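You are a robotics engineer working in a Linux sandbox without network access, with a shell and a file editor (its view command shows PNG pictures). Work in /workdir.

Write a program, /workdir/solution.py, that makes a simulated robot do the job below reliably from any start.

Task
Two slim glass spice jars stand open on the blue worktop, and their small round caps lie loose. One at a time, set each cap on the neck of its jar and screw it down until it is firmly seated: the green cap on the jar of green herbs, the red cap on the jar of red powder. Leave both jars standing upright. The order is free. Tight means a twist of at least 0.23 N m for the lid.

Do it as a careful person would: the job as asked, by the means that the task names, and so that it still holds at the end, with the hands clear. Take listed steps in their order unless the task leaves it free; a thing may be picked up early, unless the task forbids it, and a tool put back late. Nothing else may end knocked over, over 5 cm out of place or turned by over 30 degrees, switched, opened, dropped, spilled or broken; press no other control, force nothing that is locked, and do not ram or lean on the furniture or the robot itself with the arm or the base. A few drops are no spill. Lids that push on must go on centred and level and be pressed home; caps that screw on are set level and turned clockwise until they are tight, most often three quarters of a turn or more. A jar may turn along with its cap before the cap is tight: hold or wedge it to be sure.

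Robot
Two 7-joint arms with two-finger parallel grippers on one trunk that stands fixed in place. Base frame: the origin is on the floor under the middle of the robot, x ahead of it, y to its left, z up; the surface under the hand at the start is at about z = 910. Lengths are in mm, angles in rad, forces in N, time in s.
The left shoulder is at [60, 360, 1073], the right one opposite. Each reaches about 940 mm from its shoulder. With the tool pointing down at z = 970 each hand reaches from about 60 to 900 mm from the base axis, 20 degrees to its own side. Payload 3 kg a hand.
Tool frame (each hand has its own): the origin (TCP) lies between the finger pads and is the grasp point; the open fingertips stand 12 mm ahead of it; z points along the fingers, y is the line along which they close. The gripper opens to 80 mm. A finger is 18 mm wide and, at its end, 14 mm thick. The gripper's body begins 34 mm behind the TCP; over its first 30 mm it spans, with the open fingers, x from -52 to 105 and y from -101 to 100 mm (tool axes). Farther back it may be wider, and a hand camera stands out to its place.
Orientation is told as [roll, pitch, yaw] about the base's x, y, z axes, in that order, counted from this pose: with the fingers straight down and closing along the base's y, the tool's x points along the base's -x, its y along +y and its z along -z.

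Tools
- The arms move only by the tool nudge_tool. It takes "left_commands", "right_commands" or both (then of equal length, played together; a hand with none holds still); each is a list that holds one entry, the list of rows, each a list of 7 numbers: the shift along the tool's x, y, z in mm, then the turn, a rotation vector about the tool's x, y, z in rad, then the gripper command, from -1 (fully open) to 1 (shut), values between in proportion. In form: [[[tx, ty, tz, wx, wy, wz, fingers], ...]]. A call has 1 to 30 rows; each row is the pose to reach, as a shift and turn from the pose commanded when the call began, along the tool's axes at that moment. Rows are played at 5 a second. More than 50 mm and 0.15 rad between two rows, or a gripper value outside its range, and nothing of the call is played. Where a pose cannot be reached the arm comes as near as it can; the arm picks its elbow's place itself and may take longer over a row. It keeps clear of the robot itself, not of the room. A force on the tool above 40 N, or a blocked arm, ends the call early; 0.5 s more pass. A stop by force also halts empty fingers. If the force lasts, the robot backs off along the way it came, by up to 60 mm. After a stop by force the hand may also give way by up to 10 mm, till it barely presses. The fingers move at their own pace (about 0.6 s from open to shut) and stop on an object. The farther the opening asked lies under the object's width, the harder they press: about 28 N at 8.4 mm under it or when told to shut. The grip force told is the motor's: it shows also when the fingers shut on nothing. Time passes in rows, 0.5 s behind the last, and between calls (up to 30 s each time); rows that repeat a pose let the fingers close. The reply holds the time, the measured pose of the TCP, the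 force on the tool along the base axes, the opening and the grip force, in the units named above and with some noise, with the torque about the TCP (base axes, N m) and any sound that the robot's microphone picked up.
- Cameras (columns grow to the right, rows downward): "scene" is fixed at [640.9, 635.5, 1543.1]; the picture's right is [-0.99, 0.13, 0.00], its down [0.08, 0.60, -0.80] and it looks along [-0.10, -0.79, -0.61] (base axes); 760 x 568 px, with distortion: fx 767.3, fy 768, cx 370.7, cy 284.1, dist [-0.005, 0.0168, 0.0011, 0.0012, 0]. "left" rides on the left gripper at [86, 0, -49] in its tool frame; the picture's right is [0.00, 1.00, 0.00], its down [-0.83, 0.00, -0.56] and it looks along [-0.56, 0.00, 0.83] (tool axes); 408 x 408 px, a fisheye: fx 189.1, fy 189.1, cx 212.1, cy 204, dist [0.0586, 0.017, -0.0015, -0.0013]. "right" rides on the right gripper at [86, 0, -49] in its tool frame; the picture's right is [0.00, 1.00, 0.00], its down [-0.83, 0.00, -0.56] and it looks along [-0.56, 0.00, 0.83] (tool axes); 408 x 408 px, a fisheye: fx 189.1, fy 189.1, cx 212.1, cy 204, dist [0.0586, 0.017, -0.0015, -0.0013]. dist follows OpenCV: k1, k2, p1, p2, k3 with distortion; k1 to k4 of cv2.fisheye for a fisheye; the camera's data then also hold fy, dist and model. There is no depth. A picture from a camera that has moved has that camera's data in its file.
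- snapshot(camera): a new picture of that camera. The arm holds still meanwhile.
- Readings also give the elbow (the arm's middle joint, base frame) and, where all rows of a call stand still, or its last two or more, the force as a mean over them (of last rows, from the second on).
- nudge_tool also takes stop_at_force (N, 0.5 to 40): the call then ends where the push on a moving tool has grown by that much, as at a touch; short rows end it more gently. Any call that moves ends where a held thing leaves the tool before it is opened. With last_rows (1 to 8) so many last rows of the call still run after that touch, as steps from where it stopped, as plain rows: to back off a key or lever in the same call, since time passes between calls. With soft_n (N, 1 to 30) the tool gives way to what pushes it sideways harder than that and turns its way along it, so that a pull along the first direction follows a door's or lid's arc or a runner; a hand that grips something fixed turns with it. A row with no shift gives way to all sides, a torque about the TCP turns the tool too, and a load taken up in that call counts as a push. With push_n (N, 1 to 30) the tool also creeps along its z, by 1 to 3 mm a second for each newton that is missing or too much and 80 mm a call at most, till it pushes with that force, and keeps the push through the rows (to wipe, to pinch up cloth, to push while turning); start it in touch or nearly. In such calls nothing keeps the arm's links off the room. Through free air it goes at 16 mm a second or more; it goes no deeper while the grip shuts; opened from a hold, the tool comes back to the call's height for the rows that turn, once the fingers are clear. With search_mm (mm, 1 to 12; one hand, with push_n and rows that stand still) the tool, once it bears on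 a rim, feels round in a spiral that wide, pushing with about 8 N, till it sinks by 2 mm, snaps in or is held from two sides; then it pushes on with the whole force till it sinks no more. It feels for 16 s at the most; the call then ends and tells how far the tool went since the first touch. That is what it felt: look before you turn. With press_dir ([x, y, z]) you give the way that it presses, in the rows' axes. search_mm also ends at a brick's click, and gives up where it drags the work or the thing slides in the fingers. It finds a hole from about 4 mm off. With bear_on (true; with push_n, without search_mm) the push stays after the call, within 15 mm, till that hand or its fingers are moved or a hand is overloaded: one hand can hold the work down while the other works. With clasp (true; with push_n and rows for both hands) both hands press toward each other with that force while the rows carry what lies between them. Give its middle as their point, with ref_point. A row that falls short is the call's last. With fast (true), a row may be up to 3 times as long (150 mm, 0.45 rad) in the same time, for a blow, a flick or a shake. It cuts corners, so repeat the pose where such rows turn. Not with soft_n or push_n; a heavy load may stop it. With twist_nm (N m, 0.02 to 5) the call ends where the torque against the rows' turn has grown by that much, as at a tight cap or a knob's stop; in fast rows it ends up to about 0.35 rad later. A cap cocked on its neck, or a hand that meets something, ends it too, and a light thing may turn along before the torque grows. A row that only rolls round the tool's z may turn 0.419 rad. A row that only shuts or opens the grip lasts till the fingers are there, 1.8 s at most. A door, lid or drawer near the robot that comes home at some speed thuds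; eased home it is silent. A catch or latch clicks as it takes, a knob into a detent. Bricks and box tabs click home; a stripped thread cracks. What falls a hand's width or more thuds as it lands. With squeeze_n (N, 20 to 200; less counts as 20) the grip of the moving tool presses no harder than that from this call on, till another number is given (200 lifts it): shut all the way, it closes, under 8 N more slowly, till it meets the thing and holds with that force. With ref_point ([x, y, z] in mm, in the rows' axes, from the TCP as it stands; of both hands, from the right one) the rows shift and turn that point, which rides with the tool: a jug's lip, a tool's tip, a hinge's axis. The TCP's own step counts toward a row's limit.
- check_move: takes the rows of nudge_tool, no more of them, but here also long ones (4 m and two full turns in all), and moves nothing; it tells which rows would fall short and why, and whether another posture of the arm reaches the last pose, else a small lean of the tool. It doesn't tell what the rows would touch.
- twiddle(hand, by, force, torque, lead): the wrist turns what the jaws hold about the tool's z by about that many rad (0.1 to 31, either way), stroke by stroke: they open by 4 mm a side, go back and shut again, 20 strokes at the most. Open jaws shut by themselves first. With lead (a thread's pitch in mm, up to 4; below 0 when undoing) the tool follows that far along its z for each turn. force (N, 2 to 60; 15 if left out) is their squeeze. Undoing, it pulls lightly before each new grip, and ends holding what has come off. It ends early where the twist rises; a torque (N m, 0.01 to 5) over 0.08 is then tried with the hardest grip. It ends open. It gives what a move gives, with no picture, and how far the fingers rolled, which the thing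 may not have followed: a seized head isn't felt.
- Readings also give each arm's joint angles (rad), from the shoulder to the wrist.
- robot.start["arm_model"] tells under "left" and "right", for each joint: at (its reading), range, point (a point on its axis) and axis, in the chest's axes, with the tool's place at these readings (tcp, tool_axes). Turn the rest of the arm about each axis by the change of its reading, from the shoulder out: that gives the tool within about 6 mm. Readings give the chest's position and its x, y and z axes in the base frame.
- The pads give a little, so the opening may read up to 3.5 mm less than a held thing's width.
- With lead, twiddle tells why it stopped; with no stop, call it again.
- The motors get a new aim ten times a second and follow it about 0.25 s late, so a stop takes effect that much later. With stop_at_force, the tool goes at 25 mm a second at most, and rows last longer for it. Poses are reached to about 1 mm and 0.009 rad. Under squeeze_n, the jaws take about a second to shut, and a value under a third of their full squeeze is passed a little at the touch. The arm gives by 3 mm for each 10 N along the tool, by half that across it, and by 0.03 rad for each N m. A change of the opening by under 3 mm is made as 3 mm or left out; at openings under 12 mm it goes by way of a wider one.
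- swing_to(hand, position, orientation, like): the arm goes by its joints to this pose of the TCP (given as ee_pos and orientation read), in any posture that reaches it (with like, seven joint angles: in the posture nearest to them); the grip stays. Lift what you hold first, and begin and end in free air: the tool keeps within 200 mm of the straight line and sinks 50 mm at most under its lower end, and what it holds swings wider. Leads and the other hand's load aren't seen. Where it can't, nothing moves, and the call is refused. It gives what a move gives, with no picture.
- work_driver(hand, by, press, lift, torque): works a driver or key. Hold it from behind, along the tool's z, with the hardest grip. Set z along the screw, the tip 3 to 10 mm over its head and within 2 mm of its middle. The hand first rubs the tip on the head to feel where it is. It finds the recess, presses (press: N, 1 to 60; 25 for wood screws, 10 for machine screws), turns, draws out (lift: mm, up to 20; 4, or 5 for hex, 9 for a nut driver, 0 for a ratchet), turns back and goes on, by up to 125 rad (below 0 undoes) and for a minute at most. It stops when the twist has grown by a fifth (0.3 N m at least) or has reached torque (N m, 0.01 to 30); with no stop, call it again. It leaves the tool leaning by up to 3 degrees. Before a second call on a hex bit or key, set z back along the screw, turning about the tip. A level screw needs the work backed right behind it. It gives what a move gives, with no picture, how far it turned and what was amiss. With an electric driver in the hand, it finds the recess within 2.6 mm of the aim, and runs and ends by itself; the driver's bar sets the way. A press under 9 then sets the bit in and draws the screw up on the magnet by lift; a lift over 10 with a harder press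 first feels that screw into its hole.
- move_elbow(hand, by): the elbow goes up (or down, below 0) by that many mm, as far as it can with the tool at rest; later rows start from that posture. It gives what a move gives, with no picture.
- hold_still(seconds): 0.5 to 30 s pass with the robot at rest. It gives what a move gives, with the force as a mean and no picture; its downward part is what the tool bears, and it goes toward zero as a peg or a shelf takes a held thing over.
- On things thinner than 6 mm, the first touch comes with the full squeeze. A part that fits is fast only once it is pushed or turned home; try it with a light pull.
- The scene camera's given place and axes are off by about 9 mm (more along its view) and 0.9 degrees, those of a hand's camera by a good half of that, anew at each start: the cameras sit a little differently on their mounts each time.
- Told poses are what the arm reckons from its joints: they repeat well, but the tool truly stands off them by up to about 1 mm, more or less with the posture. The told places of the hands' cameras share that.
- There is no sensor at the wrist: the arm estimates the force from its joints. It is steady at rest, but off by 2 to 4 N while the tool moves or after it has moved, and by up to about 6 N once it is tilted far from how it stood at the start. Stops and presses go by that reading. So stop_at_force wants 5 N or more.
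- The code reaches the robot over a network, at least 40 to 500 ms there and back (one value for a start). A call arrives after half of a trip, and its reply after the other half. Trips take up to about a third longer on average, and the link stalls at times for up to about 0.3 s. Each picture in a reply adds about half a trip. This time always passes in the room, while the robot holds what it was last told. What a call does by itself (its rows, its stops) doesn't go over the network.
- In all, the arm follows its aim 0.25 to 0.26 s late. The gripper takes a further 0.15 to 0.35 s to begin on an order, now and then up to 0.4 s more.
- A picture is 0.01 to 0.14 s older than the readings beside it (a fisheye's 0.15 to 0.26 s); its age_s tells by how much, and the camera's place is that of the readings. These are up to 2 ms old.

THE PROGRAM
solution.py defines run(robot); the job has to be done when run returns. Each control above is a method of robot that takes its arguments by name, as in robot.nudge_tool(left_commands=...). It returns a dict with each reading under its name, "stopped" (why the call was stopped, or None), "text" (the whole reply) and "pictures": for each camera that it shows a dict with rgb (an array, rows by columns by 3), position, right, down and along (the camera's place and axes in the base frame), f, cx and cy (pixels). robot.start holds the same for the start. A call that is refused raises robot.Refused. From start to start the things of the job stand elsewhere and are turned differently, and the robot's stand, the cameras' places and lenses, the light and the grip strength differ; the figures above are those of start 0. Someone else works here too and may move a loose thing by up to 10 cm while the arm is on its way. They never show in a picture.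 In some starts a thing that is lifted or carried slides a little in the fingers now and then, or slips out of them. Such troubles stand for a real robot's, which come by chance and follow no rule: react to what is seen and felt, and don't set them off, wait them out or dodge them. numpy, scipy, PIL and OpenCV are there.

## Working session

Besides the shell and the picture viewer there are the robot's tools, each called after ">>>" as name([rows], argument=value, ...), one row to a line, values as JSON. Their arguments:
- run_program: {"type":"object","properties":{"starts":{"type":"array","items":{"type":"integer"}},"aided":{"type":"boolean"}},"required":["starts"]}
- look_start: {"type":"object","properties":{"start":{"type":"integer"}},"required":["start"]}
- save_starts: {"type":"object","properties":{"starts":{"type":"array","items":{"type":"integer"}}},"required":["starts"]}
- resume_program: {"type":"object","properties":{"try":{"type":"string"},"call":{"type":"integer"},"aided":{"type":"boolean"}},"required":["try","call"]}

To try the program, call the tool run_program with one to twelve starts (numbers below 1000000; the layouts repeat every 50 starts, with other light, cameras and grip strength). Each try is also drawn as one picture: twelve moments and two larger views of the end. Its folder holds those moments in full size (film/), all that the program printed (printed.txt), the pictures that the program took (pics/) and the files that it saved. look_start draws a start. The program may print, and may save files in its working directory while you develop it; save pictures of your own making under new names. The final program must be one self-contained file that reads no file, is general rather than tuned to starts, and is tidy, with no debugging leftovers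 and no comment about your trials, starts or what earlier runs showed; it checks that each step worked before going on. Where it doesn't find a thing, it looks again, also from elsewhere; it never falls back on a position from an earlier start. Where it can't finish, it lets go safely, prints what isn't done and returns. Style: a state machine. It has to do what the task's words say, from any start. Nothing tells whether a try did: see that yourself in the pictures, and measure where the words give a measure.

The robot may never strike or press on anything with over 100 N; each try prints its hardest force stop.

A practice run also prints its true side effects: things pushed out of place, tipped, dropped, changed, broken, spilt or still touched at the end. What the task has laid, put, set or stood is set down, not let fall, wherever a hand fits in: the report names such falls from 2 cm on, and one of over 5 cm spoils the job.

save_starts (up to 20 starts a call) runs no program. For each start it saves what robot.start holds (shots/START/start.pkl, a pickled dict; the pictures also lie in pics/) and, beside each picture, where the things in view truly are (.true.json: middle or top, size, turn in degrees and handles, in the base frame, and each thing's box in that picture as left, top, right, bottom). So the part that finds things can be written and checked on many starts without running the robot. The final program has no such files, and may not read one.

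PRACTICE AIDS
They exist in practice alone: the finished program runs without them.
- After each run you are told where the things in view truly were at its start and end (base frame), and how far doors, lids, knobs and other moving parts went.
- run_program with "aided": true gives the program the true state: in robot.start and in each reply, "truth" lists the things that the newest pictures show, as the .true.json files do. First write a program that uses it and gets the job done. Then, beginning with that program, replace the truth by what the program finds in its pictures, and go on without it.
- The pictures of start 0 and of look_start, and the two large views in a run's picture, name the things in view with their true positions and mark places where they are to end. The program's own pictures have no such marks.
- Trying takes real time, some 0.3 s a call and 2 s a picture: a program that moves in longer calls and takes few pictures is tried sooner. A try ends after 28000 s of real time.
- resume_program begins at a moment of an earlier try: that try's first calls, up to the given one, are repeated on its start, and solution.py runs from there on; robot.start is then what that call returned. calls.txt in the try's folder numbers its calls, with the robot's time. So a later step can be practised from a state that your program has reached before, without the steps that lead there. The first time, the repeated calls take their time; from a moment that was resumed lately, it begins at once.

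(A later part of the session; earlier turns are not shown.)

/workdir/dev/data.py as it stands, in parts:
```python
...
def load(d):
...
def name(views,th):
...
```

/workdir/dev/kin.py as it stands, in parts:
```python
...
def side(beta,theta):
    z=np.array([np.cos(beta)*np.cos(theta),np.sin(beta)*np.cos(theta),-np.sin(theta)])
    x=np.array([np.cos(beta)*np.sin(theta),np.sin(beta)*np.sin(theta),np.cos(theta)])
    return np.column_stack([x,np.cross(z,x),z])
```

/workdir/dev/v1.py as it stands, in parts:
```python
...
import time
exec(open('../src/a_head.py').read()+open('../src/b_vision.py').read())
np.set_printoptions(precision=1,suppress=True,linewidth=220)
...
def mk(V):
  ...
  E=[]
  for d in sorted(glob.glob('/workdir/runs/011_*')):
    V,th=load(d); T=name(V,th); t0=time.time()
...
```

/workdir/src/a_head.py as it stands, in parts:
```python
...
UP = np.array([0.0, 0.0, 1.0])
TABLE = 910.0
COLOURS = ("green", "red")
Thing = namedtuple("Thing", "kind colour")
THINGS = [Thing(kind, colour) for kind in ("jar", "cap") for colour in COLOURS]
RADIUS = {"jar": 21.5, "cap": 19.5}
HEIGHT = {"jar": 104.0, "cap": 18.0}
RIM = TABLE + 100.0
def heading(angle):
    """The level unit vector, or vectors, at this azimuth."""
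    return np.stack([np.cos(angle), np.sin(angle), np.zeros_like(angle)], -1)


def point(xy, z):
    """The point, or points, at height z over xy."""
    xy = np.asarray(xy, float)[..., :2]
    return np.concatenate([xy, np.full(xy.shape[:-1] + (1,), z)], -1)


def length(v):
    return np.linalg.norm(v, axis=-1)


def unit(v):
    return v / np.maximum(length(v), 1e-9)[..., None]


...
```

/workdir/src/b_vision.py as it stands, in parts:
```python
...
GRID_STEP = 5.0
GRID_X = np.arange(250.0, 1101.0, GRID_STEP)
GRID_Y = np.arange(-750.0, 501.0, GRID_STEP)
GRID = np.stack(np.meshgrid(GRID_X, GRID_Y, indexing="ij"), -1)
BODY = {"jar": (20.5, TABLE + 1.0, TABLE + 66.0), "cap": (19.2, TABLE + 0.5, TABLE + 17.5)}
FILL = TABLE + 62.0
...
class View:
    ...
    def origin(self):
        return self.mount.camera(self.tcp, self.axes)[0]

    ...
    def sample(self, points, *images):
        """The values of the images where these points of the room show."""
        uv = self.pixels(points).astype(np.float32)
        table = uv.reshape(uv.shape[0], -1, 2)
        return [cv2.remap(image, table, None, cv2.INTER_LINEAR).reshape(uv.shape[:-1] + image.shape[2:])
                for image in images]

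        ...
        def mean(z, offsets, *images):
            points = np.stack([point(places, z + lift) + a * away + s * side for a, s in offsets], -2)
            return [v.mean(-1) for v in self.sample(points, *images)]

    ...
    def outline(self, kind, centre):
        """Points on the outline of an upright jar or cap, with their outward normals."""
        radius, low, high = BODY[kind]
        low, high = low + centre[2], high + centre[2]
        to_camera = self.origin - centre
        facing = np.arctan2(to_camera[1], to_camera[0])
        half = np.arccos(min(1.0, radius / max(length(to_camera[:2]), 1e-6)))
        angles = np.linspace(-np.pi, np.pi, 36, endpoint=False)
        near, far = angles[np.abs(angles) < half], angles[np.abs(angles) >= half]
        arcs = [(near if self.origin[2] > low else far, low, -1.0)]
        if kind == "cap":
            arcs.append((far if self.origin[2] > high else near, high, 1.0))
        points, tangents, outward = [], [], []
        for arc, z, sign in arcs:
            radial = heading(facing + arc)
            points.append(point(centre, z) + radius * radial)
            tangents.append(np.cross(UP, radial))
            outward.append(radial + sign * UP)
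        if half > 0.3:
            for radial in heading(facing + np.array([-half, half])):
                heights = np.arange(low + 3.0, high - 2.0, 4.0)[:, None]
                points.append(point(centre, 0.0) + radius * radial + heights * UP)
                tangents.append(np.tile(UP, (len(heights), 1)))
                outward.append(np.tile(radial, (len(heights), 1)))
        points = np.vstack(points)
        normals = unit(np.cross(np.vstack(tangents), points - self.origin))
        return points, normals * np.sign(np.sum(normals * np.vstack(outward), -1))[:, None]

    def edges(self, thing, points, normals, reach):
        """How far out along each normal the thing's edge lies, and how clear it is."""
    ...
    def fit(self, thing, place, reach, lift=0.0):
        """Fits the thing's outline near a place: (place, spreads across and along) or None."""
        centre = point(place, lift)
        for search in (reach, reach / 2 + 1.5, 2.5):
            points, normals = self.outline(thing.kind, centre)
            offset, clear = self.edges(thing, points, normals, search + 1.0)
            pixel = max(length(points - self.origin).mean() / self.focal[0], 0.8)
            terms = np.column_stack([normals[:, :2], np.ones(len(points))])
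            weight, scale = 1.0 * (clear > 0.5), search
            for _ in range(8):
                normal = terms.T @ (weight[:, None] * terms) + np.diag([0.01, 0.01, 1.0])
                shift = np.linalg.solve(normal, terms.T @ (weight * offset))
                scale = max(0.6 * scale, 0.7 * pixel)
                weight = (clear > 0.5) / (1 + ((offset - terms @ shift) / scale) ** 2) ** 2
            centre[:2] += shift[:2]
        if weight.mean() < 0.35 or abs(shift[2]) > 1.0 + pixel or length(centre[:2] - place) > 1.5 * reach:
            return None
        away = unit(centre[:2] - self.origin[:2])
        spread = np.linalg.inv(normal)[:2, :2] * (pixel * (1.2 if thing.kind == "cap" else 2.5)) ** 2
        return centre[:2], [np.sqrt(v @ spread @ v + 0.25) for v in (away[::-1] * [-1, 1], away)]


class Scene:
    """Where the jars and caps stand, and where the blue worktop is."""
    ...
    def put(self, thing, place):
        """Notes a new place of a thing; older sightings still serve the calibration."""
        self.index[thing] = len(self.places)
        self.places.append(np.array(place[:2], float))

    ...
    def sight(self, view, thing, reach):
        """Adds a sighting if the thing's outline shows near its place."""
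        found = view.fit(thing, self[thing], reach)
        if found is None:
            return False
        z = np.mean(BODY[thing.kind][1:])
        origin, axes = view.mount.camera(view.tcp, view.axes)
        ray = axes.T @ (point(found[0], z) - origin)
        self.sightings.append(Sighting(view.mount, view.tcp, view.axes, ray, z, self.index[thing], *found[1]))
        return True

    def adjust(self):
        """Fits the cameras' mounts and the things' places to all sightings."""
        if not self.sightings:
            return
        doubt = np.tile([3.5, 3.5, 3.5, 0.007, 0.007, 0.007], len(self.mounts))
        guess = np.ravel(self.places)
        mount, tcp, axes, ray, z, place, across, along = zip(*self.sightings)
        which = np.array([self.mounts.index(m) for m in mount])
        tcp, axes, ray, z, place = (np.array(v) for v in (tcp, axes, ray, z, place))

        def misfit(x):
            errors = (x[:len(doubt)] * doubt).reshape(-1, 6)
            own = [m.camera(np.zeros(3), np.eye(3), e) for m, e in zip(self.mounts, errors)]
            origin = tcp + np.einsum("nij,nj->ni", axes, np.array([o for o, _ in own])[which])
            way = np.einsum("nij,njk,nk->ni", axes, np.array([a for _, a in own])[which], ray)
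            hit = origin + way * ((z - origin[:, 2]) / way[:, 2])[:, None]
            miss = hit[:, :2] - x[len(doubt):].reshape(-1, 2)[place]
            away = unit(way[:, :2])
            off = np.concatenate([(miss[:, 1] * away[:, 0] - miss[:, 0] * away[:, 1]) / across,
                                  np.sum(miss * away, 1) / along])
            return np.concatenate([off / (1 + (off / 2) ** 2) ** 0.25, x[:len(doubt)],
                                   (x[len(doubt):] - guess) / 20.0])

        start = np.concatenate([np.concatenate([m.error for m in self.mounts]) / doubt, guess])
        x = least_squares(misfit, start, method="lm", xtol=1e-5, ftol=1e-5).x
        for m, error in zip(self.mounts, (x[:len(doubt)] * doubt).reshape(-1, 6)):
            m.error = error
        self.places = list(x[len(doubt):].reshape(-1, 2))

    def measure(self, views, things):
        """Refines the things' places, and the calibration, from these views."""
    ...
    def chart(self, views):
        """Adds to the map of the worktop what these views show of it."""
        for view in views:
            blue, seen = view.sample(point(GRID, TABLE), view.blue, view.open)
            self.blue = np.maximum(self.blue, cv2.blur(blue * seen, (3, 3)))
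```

```bash
cd /workdir/dev; python - <<'E'
s=open('../src/b_vision.py').read()
s=s.replace("""            points, normals = self.outline(thing.kind, centre)
""","""            points, normals = self.outline(thing.kind, centre)
            if len(points) < 12:
                return None
""")
open('../src/b_vision.py','w').write(s)
E
cat > v2.py <<'E'
from v1 import *
E=[];J=[];RES=[]
for d in sorted(glob.glob('/workdir/runs/011_*')):
    V,th=load(d); T=name(V,th)
    mounts,views=mk(V); S=Scene(mounts.values()); caps=THINGS[2:]
    for t in caps: S.put(t,T[t.colour,t.kind][:2]+[2,-2])
    S.measure(views,caps); e=np.array([S[t]-T[t.colour,t.kind][:2] for t in caps]); E.append(e)
    r=[]
    for v in views:
        for t in caps:
            f=v.fit(t,S[t],4)
            if f: r.append(f[0]-S[t])
    r=np.array(r); RES+=list(r)
    print(d[-7:],e.ravel(),len(r),r.std(0).round(2),[np.r_[m.error[:3],np.degrees(m.error[3:])] for m in S.mounts])
    for v in views:
        for t in THINGS[:2]:
            c=point(T[t.colour,t.kind][:2]+e.mean(0),0); p,n=v.outline('jar',c)
            if len(p)<12: continue
            o,cl=v.edges(t,p,n,6); tint,=v.sample((p-n*5)[:,None],v.tint[t]); el=np.degrees(np.arctan2(v.origin[2]-p[:,2],length(v.origin[:2]-p[:,:2])))
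            J+=list(np.c_[o,cl,tint[:,0],p[:,2],n[:,2],el,length(p-v.origin)])
print('mean',np.mean(E,(0,1)).round(2).tolist(),'rms',np.sqrt((np.array(E)**2).mean((0,1))).round(2).tolist(),np.std(RES,0).tolist())
J=np.array(J); J=J[(J[:,1]>.5)]
for rng in((0,260),(260,400),(400,900)):
  K=J[(J[:,6]>rng[0])&(J[:,6]<rng[1])]; print(rng)
  for nm,m in(('side low',(K[:,3]>912)&(K[:,3]<920)),('side mid',(K[:,3]>920)&(K[:,3]<958)),('side up',K[:,3]>964),('base',(K[:,3]<912)&(K[:,4]<-.4))):
    for nn,mm in(('tint',K[:,2]>.7),('label',K[:,2]<.3)):
        print('  ',nm,nn,[(len(x),np.percentile(x,[25,50,75])) for lo,hi in((0,45),(45,60),(60,90)) for x in[K[m&mm&(K[:,5]>lo)&(K[:,5]<hi),0]] if len(x)>5])
E
python v2.py b; python v2.py a | grep mean
```

```text
_start0 [-0.7 -1.4 -0.7 -0.7] 19 [0.3 0.4] [array([ 0.3, -0.2, -7.2, -0. ,  0.2, -0.1]), array([ 4.2, -3.9, -6.4,  0. , -0.3,  0.3])]
start12 [-1.2 -0.5 -1.6  0.2] 19 [0.5 0.9] [array([ 5.8, -2.9, -5.2, -0.3, -0.2,  0.3]), array([-3.2,  0.8, -1.6, -0.1, -0.2,  0.5])]
start14 [-1.1 -0.3 -0.8  0.2] 19 [0.3 0.3] [array([ 0.2, -1.1,  1.8, -0.4,  0.1, -0.1]), array([-2.7,  0.6, 11.7,  0.1,  0.3,  0.3])]
start16 [-1.3  0.1 -1.3  0.6] 19 [0.5 0.5] [array([-1.8, -3.4,  0.9, -0.1,  0.3, -0.2]), array([  5.3,   2.2, -11.4,   0.2,  -0.1,  -0.4])]
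start19 [-1.1 -0.8  0.6  0.4] 20 [1.3 1.1] [array([-0.3, -2.7,  0.5, -0.4, -0.3,  0.2]), array([ 8.5,  4.1, -8.3, -0. ,  0.3, -0. ])]
_start2 [-0.1 -0.2 -0.2  0.2] 18 [0.5 0.3] [array([ 1.5, -2.2,  1.1, -0. ,  0.1,  0. ]), array([-1.6, -1.1,  1.4,  0. , -0.3,  0. ])]
start27 [-1.5  0.1 -0.9 -0.7] 18 [0.5 0.6] [array([-4.2,  0.8,  2.5,  0.1, -0.1,  0.4]), array([-4.7, -2.4,  3.8,  0.3,  0.1, -0.1])]
_start3 [-1.2  0.6  0.  -0.1] 18 [0.5 0.5] [array([-4. ,  2.4,  8.6, -0.4, -0.7, -0.5]), array([-2.4,  2.2,  5. , -0.1,  0. ,  0.2])]
start37 [-0.4  0.4 -0.2 -0.1] 19 [0.4 0.6] [array([-4.4, -2.8, -1.3,  0. ,  0.6,  0.2]), array([ 1.5, -2.4,  1.6,  0.5, -0.2, -0.2])]
_start4 [-0.8 -0.3 -0.7 -0.4] 19 [0.5 0.7] [array([-3.3,  0.2,  2.3, -0.1, -0.8, -0.5]), array([ 4.5,  5.1, -6.3,  0.4, -0.6,  0. ])]
_start6 [-0.5 -0.2 -0.7 -1. ] 19 [0.3 0.4] [array([-2.5, -2.2, -2. , -0.4, -0.3, -0.6]), array([-6.1,  1.6,  4.7, -0.3, -0.4,  0.2])]
_start9 [-0.1 -1.3 -0.4 -0.4] 19 [0.4 0.6] [array([ 5.1,  5.3, -2.8, -0.3, -0.2,  0.2]), array([-2.6,  6.6,  0.9, -0.4, -0.3,  0.5])]
mean [-0.7, -0.24] rms [0.88, 0.59] [0.5664865376243658, 0.6250355581376469]
(0, 260)
   side low tint []
   side low label [(8, array([0.9, 1.4, 1.7])), (15, array([0.6, 1.4, 2.1]))]
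   side mid tint [(9, array([1.2, 1.3, 1.3])), (48, array([0.5, 1.1, 2.2]))]
   side mid label [(13, array([1.1, 2. , 2.2])), (45, array([1.1, 1.6, 2.1])), (43, array([0.8, 1.8, 2.4]))]
   side up tint [(9, array([-0.6,  0.1,  0.5])), (10, array([0.4, 1. , 1.5])), (17, array([0.2, 1.2, 2.1]))]
   side up label [(28, array([-0.4,  0.5,  1.8]))]
   base tint []
   base label [(9, array([-4.8, -4.4, -2.9])), (10, array([-3. , -2.8, -2.6]))]
(260, 400)
   side low tint [(9, array([0.1, 0.8, 2.1])), (28, array([0.4, 1.3, 2. ])), (17, array([0.7, 1.7, 2.2]))]
   side low label [(38, array([-0.2,  0.6,  1.9])), (125, array([0.4, 1.1, 1.8])), (89, array([1. , 1.6, 2.1]))]
   side mid tint [(111, array([0.6, 1.5, 2.5])), (158, array([0.5, 1.8, 2.3])), (117, array([1.4, 1.9, 2.5]))]
   side mid label [(308, array([0.6, 1.4, 2.1])), (498, array([0.8, 1.5, 2.2])), (204, array([1. , 1.6, 2.3]))]
   side up tint [(157, array([-0.1,  0.7,  2. ])), (101, array([-0. ,  0.9,  1.9])), (22, array([0.1, 1.6, 1.9]))]
   side up label []
   base tint [(55, array([-4.1, -2.9, -2. ])), (92, array([-3. , -2.2, -1.3])), (20, array([-2. , -1.6, -0.7]))]
   base label [(73, array([-5.2, -4.4, -2.4])), (296, array([-4.2, -3.6, -2.7])), (45, array([-3.4, -2.8, -1.9]))]
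(400, 900)
   side low tint [(75, array([-0.6,  0.6,  1.5])), (10, array([-0.4,  1.2,  2.2]))]
   side low label [(234, array([-0.5,  0.4,  1.2])), (35, array([-0.1,  0.7,  1.2]))]
   side mid tint [(288, array([0.1, 1.6, 2.5])), (23, array([-0.7,  2.1,  2.6]))]
   side mid label [(872, array([0.6, 1.4, 2. ])), (73, array([0.9, 1.4, 1.7]))]
   side up tint [(189, array([0.2, 0.9, 2. ])), (12, array([0.7, 1.2, 2. ]))]
   side up label []
   base tint [(219, array([-3.3, -2.4, -1.7])), (72, array([-2.6, -2.2, -1.5]))]
   base label [(660, array([-5.4, -5. , -4.3])), (174, array([-4.8, -4.2, -3.7])), (6, array([-3. , -2.6, -2.5]))]
mean [-0.57, -0.05] rms [0.96, 0.92] [0.6250711343745824, 0.776811018780014]
```

```bash
cd /workdir/src; python - <<'E'
s=open('b_vision.py').read()
s=s.replace('''BODY = {"jar": (20.5, TABLE + 1.0, TABLE + 66.0), "cap": (19.2, TABLE + 0.5, TABLE + 17.5)}''',
'''# What shows of a thing against the worktop: side radius, end radius, lowest and highest z.
BODY = {"jar": (21.8, 20.0, TABLE + 5.0, TABLE + 60.0), "cap": (19.4, 19.2, TABLE + 0.5, TABLE + 17.5)}''')
s=s.replace("radius, low, high = BODY[kind]","radius, end_radius, low, high = BODY[kind]")
s=s.replace("points.append(point(centre, z) + radius * radial)","points.append(point(centre, z) + end_radius * radial)")
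s=s.replace("np.mean(BODY[thing.kind][1:])","np.mean(BODY[thing.kind][2:])")
s=s.replace("[3.5, 3.5, 3.5, 0.007, 0.007, 0.007]","[4.0, 3.2, 5.5, 0.007, 0.007, 0.007]")
open('b_vision.py','w').write(s)
E
cd ../dev; python v1.py b; cat > ../src/c_plan.py <<'E'

# ------------------------------------------------------------------- planning

HANDS = ("left", "right")
CAPPER, HOLDER = HANDS
SHOULDER = {"left": np.array([60.0, 360.0, 1073.0]), "right": np.array([60.0, -360.0, 1073.0])}
PAD = 3.5                       # from the TCP to the middle of the pads
SPAN = 60.0                     # opening with which the fingers go round a cap or a neck
CAP_LEAN = np.radians(25.0)     # keeps the capping hand clear of the holder's camera
HOLD_LEAN = np.radians(-83.0)
GRIP_Z = {"cap": TABLE + 14.0, "jar": RIM - 8.0}
HOLD_Z = TABLE + 56.0
HOLD_BACK = 1.0                 # the holder's pads stand this far short of the jar's axis
STAND_OFF = 55.0
CARRY_Z = RIM + 30.0
TRAVEL_Z = RIM + 80.0
STROKE = 1.5
STROKE_START = np.radians(45.0)
FACINGS = np.radians(np.arange(0.0, 360.0, 15.0))
SPOTS = np.stack(np.meshgrid(np.arange(440.0, 800.0, 30.0), np.arange(-440.0, 290.0, 30.0)), -1).reshape(-1, 2)

# A pose of a hand: the middle of its pads, the azimuth of its camera's side, its lean to that side.
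Pose = namedtuple("Pose", "pads facing lean")
Shift = namedtuple("Shift", "thing hand facing lean path")
Capping = namedtuple("Capping", "colour bearing facing")
PARK = {"left": Pose(np.array([330.0, 430.0, 1200.0]), np.pi, 0.0),
        "right": Pose(np.array([330.0, -430.0, 1200.0]), np.pi, 0.0)}

# The hand as balls (x, y, z, radius in the tool frame): body, box, camera and wrist.
HAND_BALLS = np.array(
    [[0, y, z, r] for y in range(-84, 85, 28) for z, r in ((-56, 24), (-88, 28))]
    + [[-40, 0, -57, 18], [-40, 0, -70, 18], [94, 0, -66, 22], [58, 0, -82, 11],
       [0, 0, -135, 50], [0, -75, -135, 32], [0, 75, -135, 32], [0, 0, -180, 55], [0, 0, -225, 55]], float)


def tool_axes(facing, lean):
    """The tool's x, y and z as columns."""
    facing, lean = np.broadcast_arrays(np.asarray(facing, float), np.asarray(lean, float))
    out, cos, sin = heading(facing), np.cos(lean)[..., None], np.sin(lean)[..., None]
    return np.stack([out * cos - UP * sin, np.cross(out, UP), -out * sin - UP * cos], -1)


def azimuth(v):
    return np.arctan2(v[..., 1], v[..., 0])


def wrist(hand, pose):
    """The middle of the wrist of a hand that comes from above, and its sixth joint's axis."""
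    z = tool_axes(pose.facing, pose.lean)[..., 2]
    out = pose.pads - SHOULDER[hand]
    out = unit(out - z * np.sum(out * z, -1)[..., None])
    return pose.pads - (207.0 + PAD) * z - 88.0 * out, np.cross(z, out)


def wound(hand, pose):
    """The pose's facing, by whole turns brought to where the last joint has room; and that room."""
    middle = azimuth(pose.pads - SHOULDER[hand]) + np.pi + (0.785 if hand == "right" else -0.785)
    off = (pose.facing - middle + np.pi) % (2 * np.pi) - np.pi
    return middle + off, 2.865 - np.abs(off)


def in_reach(hand, pose, spare=0.0):
    distance = length(wrist(hand, pose)[0] - SHOULDER[hand])
    return (distance > 310.0 + spare) & (distance < 706.0 - spare) & (wound(hand, pose)[1] > 0.4)


def balls(pose, opening, hand=None):
    """Middles and radii of balls that cover a hand; with its name, also its wrist."""
    fingers = [[0, side * (opening / 2 + y), z, r] for side in (-1, 1) for y, z, r in ((7, 3, 12), (15, -20, 15))]
    shape = np.vstack([fingers, HAND_BALLS])
    axes = tool_axes(pose.facing, pose.lean)
    middles = pose.pads[..., None, :] + np.einsum("...ij,nj->...ni", axes, shape[:, :3] - [0, 0, PAD])
    if hand is None:
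        return middles, shape[:, 3]
    centre, axis = wrist(hand, pose)
    joint = centre[..., None, :] + axis[..., None, :] * np.array([[-45.0], [0.0], [45.0]])
    return np.concatenate([middles, joint], -2), np.append(shape[:, 3], [55.0] * 3)


def gap(first, second):
    """The least distance between two sets of balls."""
    distance = length(first[0][..., :, None, :] - second[0]) - first[1][:, None] - second[1]
    return distance.min((-1, -2))


def between(first, second, shares):
    """Poses part of the way from one to another; the shares make a new first axis."""
    def mix(a, b, extra):
        share = np.reshape(shares, (-1,) + (1,) * (np.ndim(first.facing + second.facing) + extra))
        return a + share * (b - a)
    return Pose(mix(first.pads, second.pads, 1), mix(first.facing, second.facing, 0), mix(first.lean, second.lean, 0))


def holding(place, bearing, back=0.0, z=HOLD_Z):
    """The holder's pose at a jar, pointing along the bearing."""
    return Pose(point(place, z) - (HOLD_BACK + back) * heading(bearing), bearing, HOLD_LEAN)


class Planner:
    """Chooses the next thing to do from where everything stands."""

    def __init__(self, places, blue, failed):
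        self.places, self.failed = places, failed
        top = blue > 0.6
        for thing, place in places.items():
            top |= length(GRID - place) < RADIUS[thing.kind] + 20.0
        top = cv2.morphologyEx(top.astype(np.uint8), cv2.MORPH_CLOSE, np.ones((5, 5), np.uint8))
        behind_edge = np.maximum.accumulate(cv2.erode(top, np.ones((9, 9), np.uint8)), 0)
        self.to_edge = GRID_STEP * cv2.distanceTransform(top, cv2.DIST_L2, 5)
        self.to_clutter = GRID_STEP * cv2.distanceTransform(top | (1 - behind_edge), cv2.DIST_L2, 5)

    @staticmethod
    def read(chart, points):
        cell = np.rint((points[..., :2] - GRID[0, 0]) / GRID_STEP).astype(int)
        return chart[cell[..., 0].clip(0, len(GRID_X) - 1), cell[..., 1].clip(0, len(GRID_Y) - 1)]

    def others(self, *things):
        return {thing: place for thing, place in self.places.items() if thing not in things}

    def room(self, shape, places):
        """The least distance of a hand's balls from these things and from unknown ones."""
        middles, radii = shape
        bodies = [(self.read(self.to_clutter, middles), TABLE + 170.0)]
        bodies += [(length(middles[..., :2] - place) - RADIUS[thing.kind], TABLE + HEIGHT[thing.kind])
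                   for thing, place in places.items()]
        return np.min([np.hypot(np.maximum(beside, 0), np.maximum(middles[..., 2] - top, 0)) - radii
                       for beside, top in bodies], (0, -1))

    @staticmethod
    def elbow_room(spots, places):
        """How far a thing at each spot would stand from the nearest of these things."""
        return np.min([length(spots[..., :2] - place) - 43.0 for place in places.values()], 0)

    def dislike(self, hand, pose):
        """A cost for poses like those at which a hand has failed before."""
        cost = np.zeros(np.shape(pose.facing))
        for name, bad in self.failed:
            if name == hand:
                alike = np.cos(pose.facing - bad.facing) > 0.9
                cost = cost + 60.0 * (alike & (length((pose.pads - bad.pads)[..., :2]) < 70.0))
        return cost

    def holds(self, colour, spots, spare):
        """(cost, spot, bearing) for each way to hold and cap a jar at one of the spots."""
        spots, bearing = np.repeat(spots, 6, 0), np.tile(np.radians([45, 60, 75, 90, 105, 120]), len(spots))
        places = self.others(Thing("jar", colour), Thing("cap", colour))
        fine = self.read(self.to_edge, spots) > 55.0 + spare
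        room = self.elbow_room(spots, places)
        for back in (0.0, STAND_OFF):
            pose = holding(spots, bearing, back)
            arm = pose.pads - 210.0 * tool_axes(bearing, HOLD_LEAN)[..., 2] - SHOULDER[HOLDER]
            bend = np.degrees(bearing - azimuth(arm))
            fine &= (length(arm) > 350.0 + spare) & (length(arm) < 700.0 - spare)
            fine &= (bend > 30.0 + spare / 3) & (bend < 115.0 - spare / 3)
            room = np.minimum(room, self.room(balls(pose, 80.0), places))
        for turn in (0.0, STROKE / 2, STROKE):
            pose = Pose(point(spots, RIM), bearing + STROKE_START - turn, CAP_LEAN)
            fine &= in_reach(CAPPER, pose._replace(pads=point(spots, TRAVEL_Z)), spare)
            room = np.minimum(room, self.room(balls(pose, SPAN, CAPPER), places))
        cost = (self.dislike(HOLDER, holding(spots, bearing)) + 40.0 * np.abs(bearing - 1.45)
                - np.minimum(room, 50.0) - 0.5 * np.minimum(self.read(self.to_edge, spots), 150.0))
        keep = fine & (room > 14.0 + spare)
        return list(zip(cost[keep], spots[keep], bearing[keep]))

    def pick(self, colour, cap, spot, bearing, spare):
        """The best facing in which to take the cap to its held jar, or None."""
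        cap_thing, jar_thing = Thing("cap", colour), Thing("jar", colour)
        holder = balls(holding(spot, bearing), 80.0)
        behind = balls(holding(spot, bearing, STAND_OFF), 80.0)
        if (self.read(self.to_edge, cap) < 50.0 + spare
                or min(self.room(shape, {cap_thing: cap}) for shape in (holder, behind)) < 12.0 + spare):
            return None
        pose = Pose(point(cap, GRIP_Z["cap"]), FACINGS, CAP_LEAN)
        pose = pose._replace(facing=wound(CAPPER, pose)[0])
        above = pose._replace(pads=point(cap, TRAVEL_Z))
        room = self.room(balls(pose, SPAN, CAPPER), {**self.others(cap_thing), jar_thing: spot})
        fine = in_reach(CAPPER, pose, spare) & in_reach(CAPPER, above, spare) & (room > 10.0 + spare)
        if not fine.any():
            return None
        pose, above, room = pose._replace(facing=pose.facing[fine]), above._replace(facing=pose.facing[fine]), room[fine]
        lifted = pose._replace(pads=point(cap, CARRY_Z))
        over = Pose(point(spot, CARRY_Z), bearing + STROKE_START, CAP_LEAN)
        legs = (between(above, pose, [0.0, 0.35, 0.7, 1.0]), between(lifted, over, [0.2, 0.4, 0.6]),
                between(above, PARK[CAPPER], [0.15, 0.3]))
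        apart = np.min([gap(balls(leg, SPAN, CAPPER), holder).min(0) for leg in legs], 0)
        cost = (self.dislike(CAPPER, pose) + 15.0 * np.abs(pose.facing - over.facing)
                - np.minimum(room, 40.0) - np.minimum(apart, 50.0))
        cost[apart < 20.0 + spare] = np.inf
        return pose.facing[cost.argmin()] if np.isfinite(cost.min()) else None

    def grips(self, thing):
        """(cost, hand, facing, lean) for each way to take a thing from above."""
        found = []
        for hand in HANDS:
            for lean in np.radians((0.0, 25.0, 35.0) if thing.kind == "jar" else (10.0, 25.0)):
                pose = Pose(point(self.places[thing], GRIP_Z[thing.kind]), FACINGS, lean)
                facing, slack = wound(hand, pose)
                room = self.room(balls(pose, SPAN, hand), self.others(thing))
                fine = in_reach(hand, pose) & in_reach(hand, pose._replace(pads=point(pose.pads, TRAVEL_Z - 30.0)))
                stretch = np.maximum(length(wrist(hand, pose)[0] - SHOULDER[hand]) - 640.0, 0.0)
                cost = (self.dislike(hand, pose) + 30.0 * abs(lean - CAP_LEAN) + 0.4 * stretch
                        - np.minimum(room, 30.0) - 5.0 * np.minimum(slack, 1.5))
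                found += [(c, hand, f, lean) for c, f in zip(cost[fine & (room > 8.0)], facing[fine & (room > 8.0)])]
        return sorted(found, key=lambda grip: grip[0])

    def shift(self, thing, goal, grips):
        """A way to carry a thing just above the worktop to the goal, or None."""
        start, places = self.places[thing], self.others(thing)
        if self.elbow_room(goal, places) < 20.0:
            return None
        corners = np.vstack([(start + goal) / 2, SPOTS[self.read(self.to_edge, SPOTS) > 50.0]])
        shares = np.linspace(0.0, 1.0, 12)[:, None]
        paths = np.concatenate([start + shares * (corners[:, None] - start),
                                corners[:, None] + shares * (goal - corners[:, None])], 1)
        least = min(18.0, self.elbow_room(start, places) - 1.0)
        clear = self.elbow_room(paths, places).min(1) > least
        lengths = length(corners - start) + length(corners - goal)
        order = [i for i in np.argsort(lengths, kind="stable") if clear[i]][:12]
        for _, hand, facing, lean in grips[:40] if order else []:
            pose = Pose(point(paths[order], GRIP_Z[thing.kind]), facing, lean)
            end = Pose(point(goal, TRAVEL_Z), facing, lean)
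            if not in_reach(hand, end) or abs(wound(hand, end)[0] - facing) > 0.1:
                continue
            room = self.room(balls(pose, SPAN, hand), places)
            fine = in_reach(hand, pose).all(1) & (room.min(1) > 8.0) & (room[:, -1] > 14.0)
            if fine.any():
                best = order[fine.argmax()]
                return Shift(thing, hand, facing, lean, [corners[best], goal] if best else [goal])
        return None

    def choices(self, colour):
        """(cost, colour, spot, bearing, cap's place) for each arrangement worth trying."""
        jar, cap = self.places[Thing("jar", colour)], self.places[Thing("cap", colour)]
        holds = self.holds(colour, jar[None], 0.0)
        holds += [(cost + 200.0 + 0.2 * length(spot - jar), spot, bearing)
                  for cost, spot, bearing in self.holds(colour, SPOTS, 12.0) if length(spot - jar) > 15.0]
        found = []
        for cost, spot, bearing in holds:
            found.append((cost + 0.15 * length(cap - spot), colour, spot, bearing, cap))
            for place in spot + 120.0 * heading(bearing + np.radians([0.0, -50.0, 50.0]))[:, :2]:
                found.append((cost + 200.0 + 0.2 * length(place - cap), colour, spot, bearing, place))
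        return found

    def next_step(self, colours):
        """A Capping if one can be done as things stand, else a Shift that leads to one, else None."""
        grips = {thing: self.grips(thing) for thing in self.places}
        choices = sorted((choice for colour in colours for choice in self.choices(colour)), key=lambda c: c[0])
        blocked = set()
        for _, colour, spot, bearing, place in choices:
            moves = [(Thing(kind, colour), goal) for kind, goal in (("jar", spot), ("cap", place))
                     if length(self.places[Thing(kind, colour)] - goal) > 0.0]
            open_moves = [(thing, goal) for thing, goal in moves if grips[thing] and (thing, *goal) not in blocked]
            if moves and not open_moves:
                continue
            if any(self.elbow_room(goal, self.others(Thing("jar", colour), Thing("cap", colour))) < 20.0
                   for _, goal in moves):
                continue
            facing = self.pick(colour, place, spot, bearing, 8.0 if moves else 0.0)
            if facing is None:
                continue
            if not moves:
                return Capping(colour, bearing, facing)
            for thing, goal in open_moves:
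                shift = self.shift(thing, goal, grips[thing])
                if shift:
                    return shift
                blocked.add((thing, *goal))
        return self.spread(grips)

    def spread(self, grips):
        """A Shift that takes a thing away from the others and from the middle, or None."""
        spots = SPOTS[self.read(self.to_edge, SPOTS) > 60.0]
        choices = []
        for thing, place in self.places.items():
            crowd = {**self.others(thing), None: np.array([560.0, -60.0])}
            gain = self.elbow_room(spots, crowd) - self.elbow_room(place, crowd)
            choices += [(g + 100.0 * (thing.kind == "jar"), thing, spot) for g, spot in zip(gain, spots) if g > 30.0]
        for _, thing, spot in sorted(choices, key=lambda choice: -choice[0]):
            shift = self.shift(thing, spot, grips[thing])
            if shift:
                return shift
        return None

E
cat > p1.py <<'E'
from data import *
import time
exec(''.join(open('../src/'+f).read() for f in('a_head.py','b_vision.py','c_plan.py')))
np.set_printoptions(precision=0,suppress=True,linewidth=220)
def layout(i):
    s=pickle.load(open(f'../shots/{i}/start.pkl','rb')); th={}; dial=None
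    for f in glob.glob(f'../shots/{i}/pics/*.true.json'):
        for t in json.load(open(f))['things']:
            if t['name'] in('lid','spice jar'): th[tuple(t['centre'])]=t
            if t['name']=='cooker oven dial': dial=t['centre']
    V=[('s',h,s['pictures'][h],s) for h in('left','right')]
    T=name(V,th); P={t:T[t.colour,t.kind][:2].astype(float) for t in THINGS}
    if dial is None: dial=[min(P[THINGS[2]][0]-22,548),292]
    return P,dial
def blue(P,dial):
    e=dial[0]-35
    b=(GRID[...,0]>e)&(GRID[...,0]<e+570)&(GRID[...,1]<dial[1]-50)
    b&=length(GRID-[e-36,-730])>120
    b&=length(GRID-((P[THINGS[2]]+P[THINGS[3]])/2+[430,-420]))>70
    return b.astype(np.float32)
def play(P,B,rng):
    P=dict(P); todo=list(COLOURS); out=[]; tm=0
    for n in range(10):
        t0=time.time(); st=Planner(P,B,[]).next_step(todo); tm=max(tm,time.time()-t0)
        if st is None: out.append('NONE'); break
        if isinstance(st,Capping):
            out.append(f'CAP {st.colour[0]} b{np.degrees(st.bearing):.0f} f{np.degrees(st.facing):.0f}'); todo.remove(st.colour); del P[Thing('cap',st.colour)]
            if not todo: break
        else:
            out.append(f'{st.thing.kind} {st.thing.colour[0]} {st.hand[0]} {np.degrees(st.facing):.0f}/{np.degrees(st.lean):.0f} {np.array(st.path).ravel()}'); P[st.thing]=st.path[-1]+rng.normal(0,1.5,2)
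    else: out.append('LOOP')
    return out,tm
if __name__=='__main__':
    rng=np.random.default_rng(0)
    for i in range(40):
        P,dial=layout(i); out,tm=play(P,blue(P,dial),rng); print(i,f'{tm:.1f}',' | '.join(out))
E
python p1.py
```

```text
_start0  [-8.  0.] 0.80 [0. 3.] 0.87 [ 0. -4.] 0.89 [0. 1.] 0.92 | [ 0.3  0.2 -0.9 -0.2 -0.8 -1.2 -0.6 -0.7] [6, 9, 9, 10] 2.8 0.2
start12  [-15.  10.] 0.77 [1. 5.] 0.87 [-1.  0.] 0.92 [-6.  5.] 0.91 | [ 2.3 -0.8 -1.2 -0.  -0.8 -0.5 -1.3 -0.1] [6, 9, 10, 9] 2.6 0.2
start14  [4. 0.] 0.76 [ 4. -7.] 0.69 [ 0. -1.] 0.94 [ 0. -1.] 0.93 | [-2.2 -0.7  0.  -1.9 -1.  -0.3 -0.9  0.4] [4, 5, 10, 9] 2.7 0.2
start16  [2. 7.] 0.66 [1. 4.] 0.73 [ 0. -5.] 0.92 [0. 5.] 0.91 | [-0.9 -0.  -1.2  1.3 -1.5  0.3 -1.1  0.3] [3, 10, 9, 10] 2.7 0.2
start19  [-8. -3.] 0.85 [-3.  4.] 0.86 [3. 0.] 0.86 [3. 5.] 0.84 | [-0.7  0.1 -0.6  0.9 -0.5 -0.7  0.6  0.7] [10, 7, 10, 10] 2.8 0.2
_start2  [-8.  7.] 0.85 [-5.  9.] 0.50 [0. 1.] 0.93 [0. 1.] 0.91 | [-1.   0.2  1.1 -1.6 -0.1 -0.1 -0.3  0.3] [7, 2, 9, 9] 2.7 0.2
start27  [-3.  0.] 0.72 [-2.  3.] 0.87 [-4.  0.] 0.92 [-9.  0.] 0.85 | [-0.5  0.3 -1.5 -0.6 -0.9  0.1 -0.6 -0.3] [9, 7, 10, 8] 2.7 0.2
_start3  [-2. -1.] 0.77 [-5. -8.] 0.83 [-2.  0.] 0.91 [-2. -5.] 0.90 | [-0.5  0.1  0.2  0.3 -0.7  0.3  0.2  0.3] [8, 8, 9, 9] 2.5 0.2
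start37  [-3.  1.] 0.82 [-2.  2.] 0.88 [0. 2.] 0.91 [0. 2.] 0.94 | [ 0.5  0.9 -0.2  0.6 -0.5  0.2 -0.2 -0.1] [7, 8, 9, 10] 2.6 0.2
_start4  [-6. -2.] 0.78 [ 1. -2.] 0.88 [ 0. -5.] 0.90 [0. 0.] 0.91 | [-0.5  0.2  0.2  0.6 -0.9 -0.4 -0.7 -0.3] [6, 10, 9, 10] 2.5 0.2
_start6  [-3. -2.] 0.79 [-7. -4.] 0.86 [0. 0.] 0.89 [ 0. -5.] 0.90 | [-0.2  0.1 -0.3 -1.3 -0.5 -0.3 -0.7 -0.8] [9, 4, 9, 10] 3.0 0.2
_start9  [-4. -4.] 0.83 [-2. -6.] 0.83 [ 0. -3.] 0.86 [ 0. -3.] 0.88 | [-1.4 -0.1 -0.7 -0.2 -0.  -1.6 -0.4 -0.2] [6, 10, 9, 10] 3.0 0.2
[1.14, 0.44, 0.83, 0.99, 0.79, 0.67, 0.71, 0.43]
0 0.2 jar r r 210/25 [ 620. -110.] | CAP r b90 f120 | cap g l 45/25 [639. 211.] | jar g l 120/25 [590. 160. 530. 190.] | CAP g b75 f45
1 0.1 CAP r b105 f150 | jar g l 30/25 [530. -50.] | CAP g b75 f120
2 0.2 jar g r 165/25 [680. -80. 650. -20.] | cap g r 195/25 [590. -80. 580.  76.] | CAP g b105 f150 | jar g l 75/25 [770. 160.] | jar r r 165/25 [ 620. -170.] | jar r l 90/25 [ 590. -170.] | cap r r 330/25 [681. -93.] | CAP r b90 f75
3 0.1 CAP r b90 f90 | CAP g b120 f165
4 0.2 jar r r 180/25 [ 650. -110.] | CAP r b105 f150 | jar g l 60/25 [620.  70. 530.  70.] | CAP g b75 f90
5 0.2 jar r l 150/25 [650. -80.] | CAP r b90 f135 | jar g l 75/25 [590. 100. 530. 130.] | CAP g b75 f90
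6 0.2 jar g l 60/25 [ 590. -170.  650. -110.] | CAP g b105 f150 | jar g r 180/25 [ 770. -440.] | jar r l 105/25 [ 590. -170.] | CAP r b90 f90
7 0.2 jar r r 165/25 [ 560. -200.] | CAP r b90 f135 | jar g l 60/25 [620. 100.] | CAP g b105 f150
8 0.3 jar g l 60/25 [ 620. -110.  680.   10.] | cap g l 150/25 [589.  89.] | CAP g b90 f135 | jar r r 150/25 [ 650. -260.  590. -170.] | jar r l 75/25 [ 620. -170.] | jar r l 90/25 [ 590. -170.] | jar r l 75/25 [ 620. -170.] | jar r l 90/25 [ 590. -170.] | jar r l 75/25 [ 620. -170.] | jar r l 90/25 [ 590. -170.] | LOOP
9 0.2 jar r l 180/25 [ 590. -140.] | CAP r b90 f135 | cap g l 45/25 [639. 211.] | jar g l 120/25 [530. 160.] | CAP g b75 f60
10 0.2 jar g r 165/25 [560. -20.] | CAP g b60 f60 | jar r r 165/25 [ 650. -260.  530. -230.] | CAP r b90 f75
11 0.2 jar r r 165/25 [ 590. -170.] | CAP r b90 f135 | jar g l 135/35 [620. 130.] | CAP g b105 f150
12 0.2 jar g r 195/35 [590. -80.] | CAP g b60 f60 | jar g l 75/25 [770. 160.] | jar r r 150/25 [ 590. -230.  620. -170.] | jar r l 90/25 [ 590. -170.] | cap r r 330/25 [681. -91.] | CAP r b90 f75
13 0.2 jar g l 105/25 [770. -80. 620.  40.] | jar g l 30/25 [620. 100.] | jar g l 45/25 [650. 100.] | jar g l 45/25 [620. 100.] | jar g l 45/25 [650. 100.] | jar g l 45/25 [620. 100. 620. 100.] | jar g l 45/25 [650. 100.] | jar g l 45/25 [620. 100.] | jar g l 45/25 [650. 100.] | jar g l 45/25 [620. 100.] | LOOP
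14 0.3 jar g r 165/25 [680.  40.] | cap g l 150/25 [589. 119.] | CAP g b90 f135 | jar r r 135/25 [ 620. -170.] | jar r l 90/25 [ 590. -140.] | jar r l 60/25 [ 620. -170.] | jar r l 90/25 [ 590. -140.] | jar r l 60/25 [ 620. -170.] | jar r l 90/25 [ 590. -140.] | jar r l 60/25 [ 620. -170.] | LOOP
15 0.3 jar g l 105/25 [ 590. -290.  650.   10.] | CAP g b105 f150 | cap r l 75/25 [560. -80.] | jar r r 150/25 [ 620. -170.] | CAP r b105 f150
16 0.2 jar r l 90/25 [ 590. -170.] | CAP r b90 f60 | cap g l 30/25 [639. 181.] | jar g l 15/25 [530. 130.] | CAP g b75 f60
17 0.2 jar r l 135/25 [650. -80.] | CAP r b90 f105 | jar r r 180/25 [ 770. -440.  770. -440.] | jar g l 90/25 [680. 130.] | CAP g b90 f135
18 0.3 jar g r 165/25 [680.  70.] | cap g l 135/25 [590. 149.] | CAP g b90 f135 | jar r r 165/25 [ 620. -170.] | cap r r 180/25 [560. 190. 589. -53.] | CAP r b105 f150
19 0.2 cap g l 60/25 [589. 101.] | CAP g b75 f120 | jar r r 165/25 [ 560. -200.] | cap r l 135/25 [557. -80.] | CAP r b90 f135
20 0.2 CAP r b105 f150 | jar g l 45/25 [500. 100.] | CAP g b75 f90
21 0.4 cap r l 45/25 [ 530. -110.] | jar r r 195/25 [ 530. -200.] | CAP r b90 f120 | jar g l 120/25 [650.  40.] | CAP g b105 f150
22 0.2 CAP g b105 f150 | jar r r 165/25 [ 560. -200.] | CAP r b90 f150
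23 0.5 CAP g b75 f105 | jar g l 60/25 [770. 220.] | cap r l 75/25 [589. -54.] | jar r r 165/25 [ 650. -110.] | CAP r b105 f135
24 0.1 CAP g b90 f135 | jar r l 60/25 [ 560. -200.] | CAP r b90 f75
25 0.2 jar r l 45/25 [ 500. -260.] | CAP r b90 f105 | jar g r 180/25 [680. -20.] | CAP g b90 f135
26 0.4 cap r l 150/25 [ 468. -123.] | jar r l 120/25 [ 560. -200.] | CAP r b90 f105 | jar g l 30/25 [620. 100.] | cap g l 135/25 [509. 152.] | CAP g b105 f150
27 0.2 CAP g b75 f120 | jar r r 210/25 [ 620. -170.] | CAP r b105 f150
28 0.1 jar r r 165/25 [ 590. -110.] | CAP r b105 f120 | jar r r 180/25 [ 770. -440.] | jar g l 105/25 [680.  10.] | CAP g b90 f135
29 0.1 jar g l 150/25 [620.  10.] | cap g l 105/25 [552. 108.] | CAP g b75 f120 | jar r r 165/25 [ 530. -230.] | cap r l 150/25 [ 530.  -50.  532. -110.] | CAP r b90 f135
30 0.2 jar r r 210/25 [680. -20.] | jar r r 210/25 [ 770. -440.] | cap g l 30/25 [699. 211.] | jar g l 30/25 [590. 160.] | CAP g b75 f45 | cap r l 75/25 [589. -54.] | jar r r 150/25 [ 650. -110.] | CAP r b105 f135
31 0.2 jar r r 225/25 [ 560. -200.] | CAP r b90 f105 | jar g l 150/25 [680.  70.] | cap g l 120/25 [588. 151.] | CAP g b90 f135
32 0.3 jar g r 180/25 [ 530. -200.] | CAP g b75 f120 | jar r r 165/25 [650. -20.] | jar r l 60/25 [650.  10.] | jar r l 45/25 [650.  40.] | jar r l 45/25 [680.  70.] | jar r l 60/25 [650.  40.] | jar r l 45/25 [680.  70.] | jar r l 60/25 [650.  40.] | jar r l 45/25 [680.  70.] | LOOP
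33 0.2 jar g r 165/25 [680.  70.] | cap g l 150/25 [590. 150.] | CAP g b90 f135 | cap r l 75/25 [589. -54.] | jar r l 90/25 [ 590. -170.] | CAP r b90 f135
34 0.5 jar r r 165/25 [ 620. -170.] | jar r l 90/25 [ 620. -140.] | jar r l 75/25 [ 620. -170.] | jar r l 90/25 [ 620. -140.] | jar r l 75/25 [ 620. -170.] | jar r l 90/25 [ 620. -140.] | jar r l 75/25 [ 620. -170.] | jar r l 90/25 [ 620. -140.] | jar r l 75/25 [ 620. -170.] | jar r l 90/25 [ 620. -140.] | LOOP
35 0.1 jar r r 165/25 [ 560. -200.] | CAP r b90 f135 | jar g l 120/25 [680.  70.] | CAP g b90 f135
36 0.2 jar g l 45/25 [620. -50. 680.  40.] | cap g l 150/25 [588. 118.] | CAP g b90 f135 | jar r l 75/25 [ 590.  -50.  620. -170.] | jar r l 90/25 [ 590. -140.] | jar r l 60/25 [ 620. -170.] | jar r l 90/25 [ 590. -140.] | jar r l 60/25 [ 620. -170.] | jar r l 90/25 [ 590. -140.] | jar r l 60/25 [ 620. -170.] | LOOP
37 0.1 jar r l 135/25 [650. -80.] | CAP r b90 f120 | jar r r 180/25 [ 770. -440.  770. -440.] | jar g l 75/25 [680. 130.] | CAP g b90 f120
38 0.1 jar r r 180/25 [ 620. -110.] | CAP r b90 f135 | jar g l 90/25 [500.  70.] | CAP g b75 f90
39 0.1 CAP r b105 f150 | jar g l 105/25 [680. 130.] | CAP g b90 f135
```

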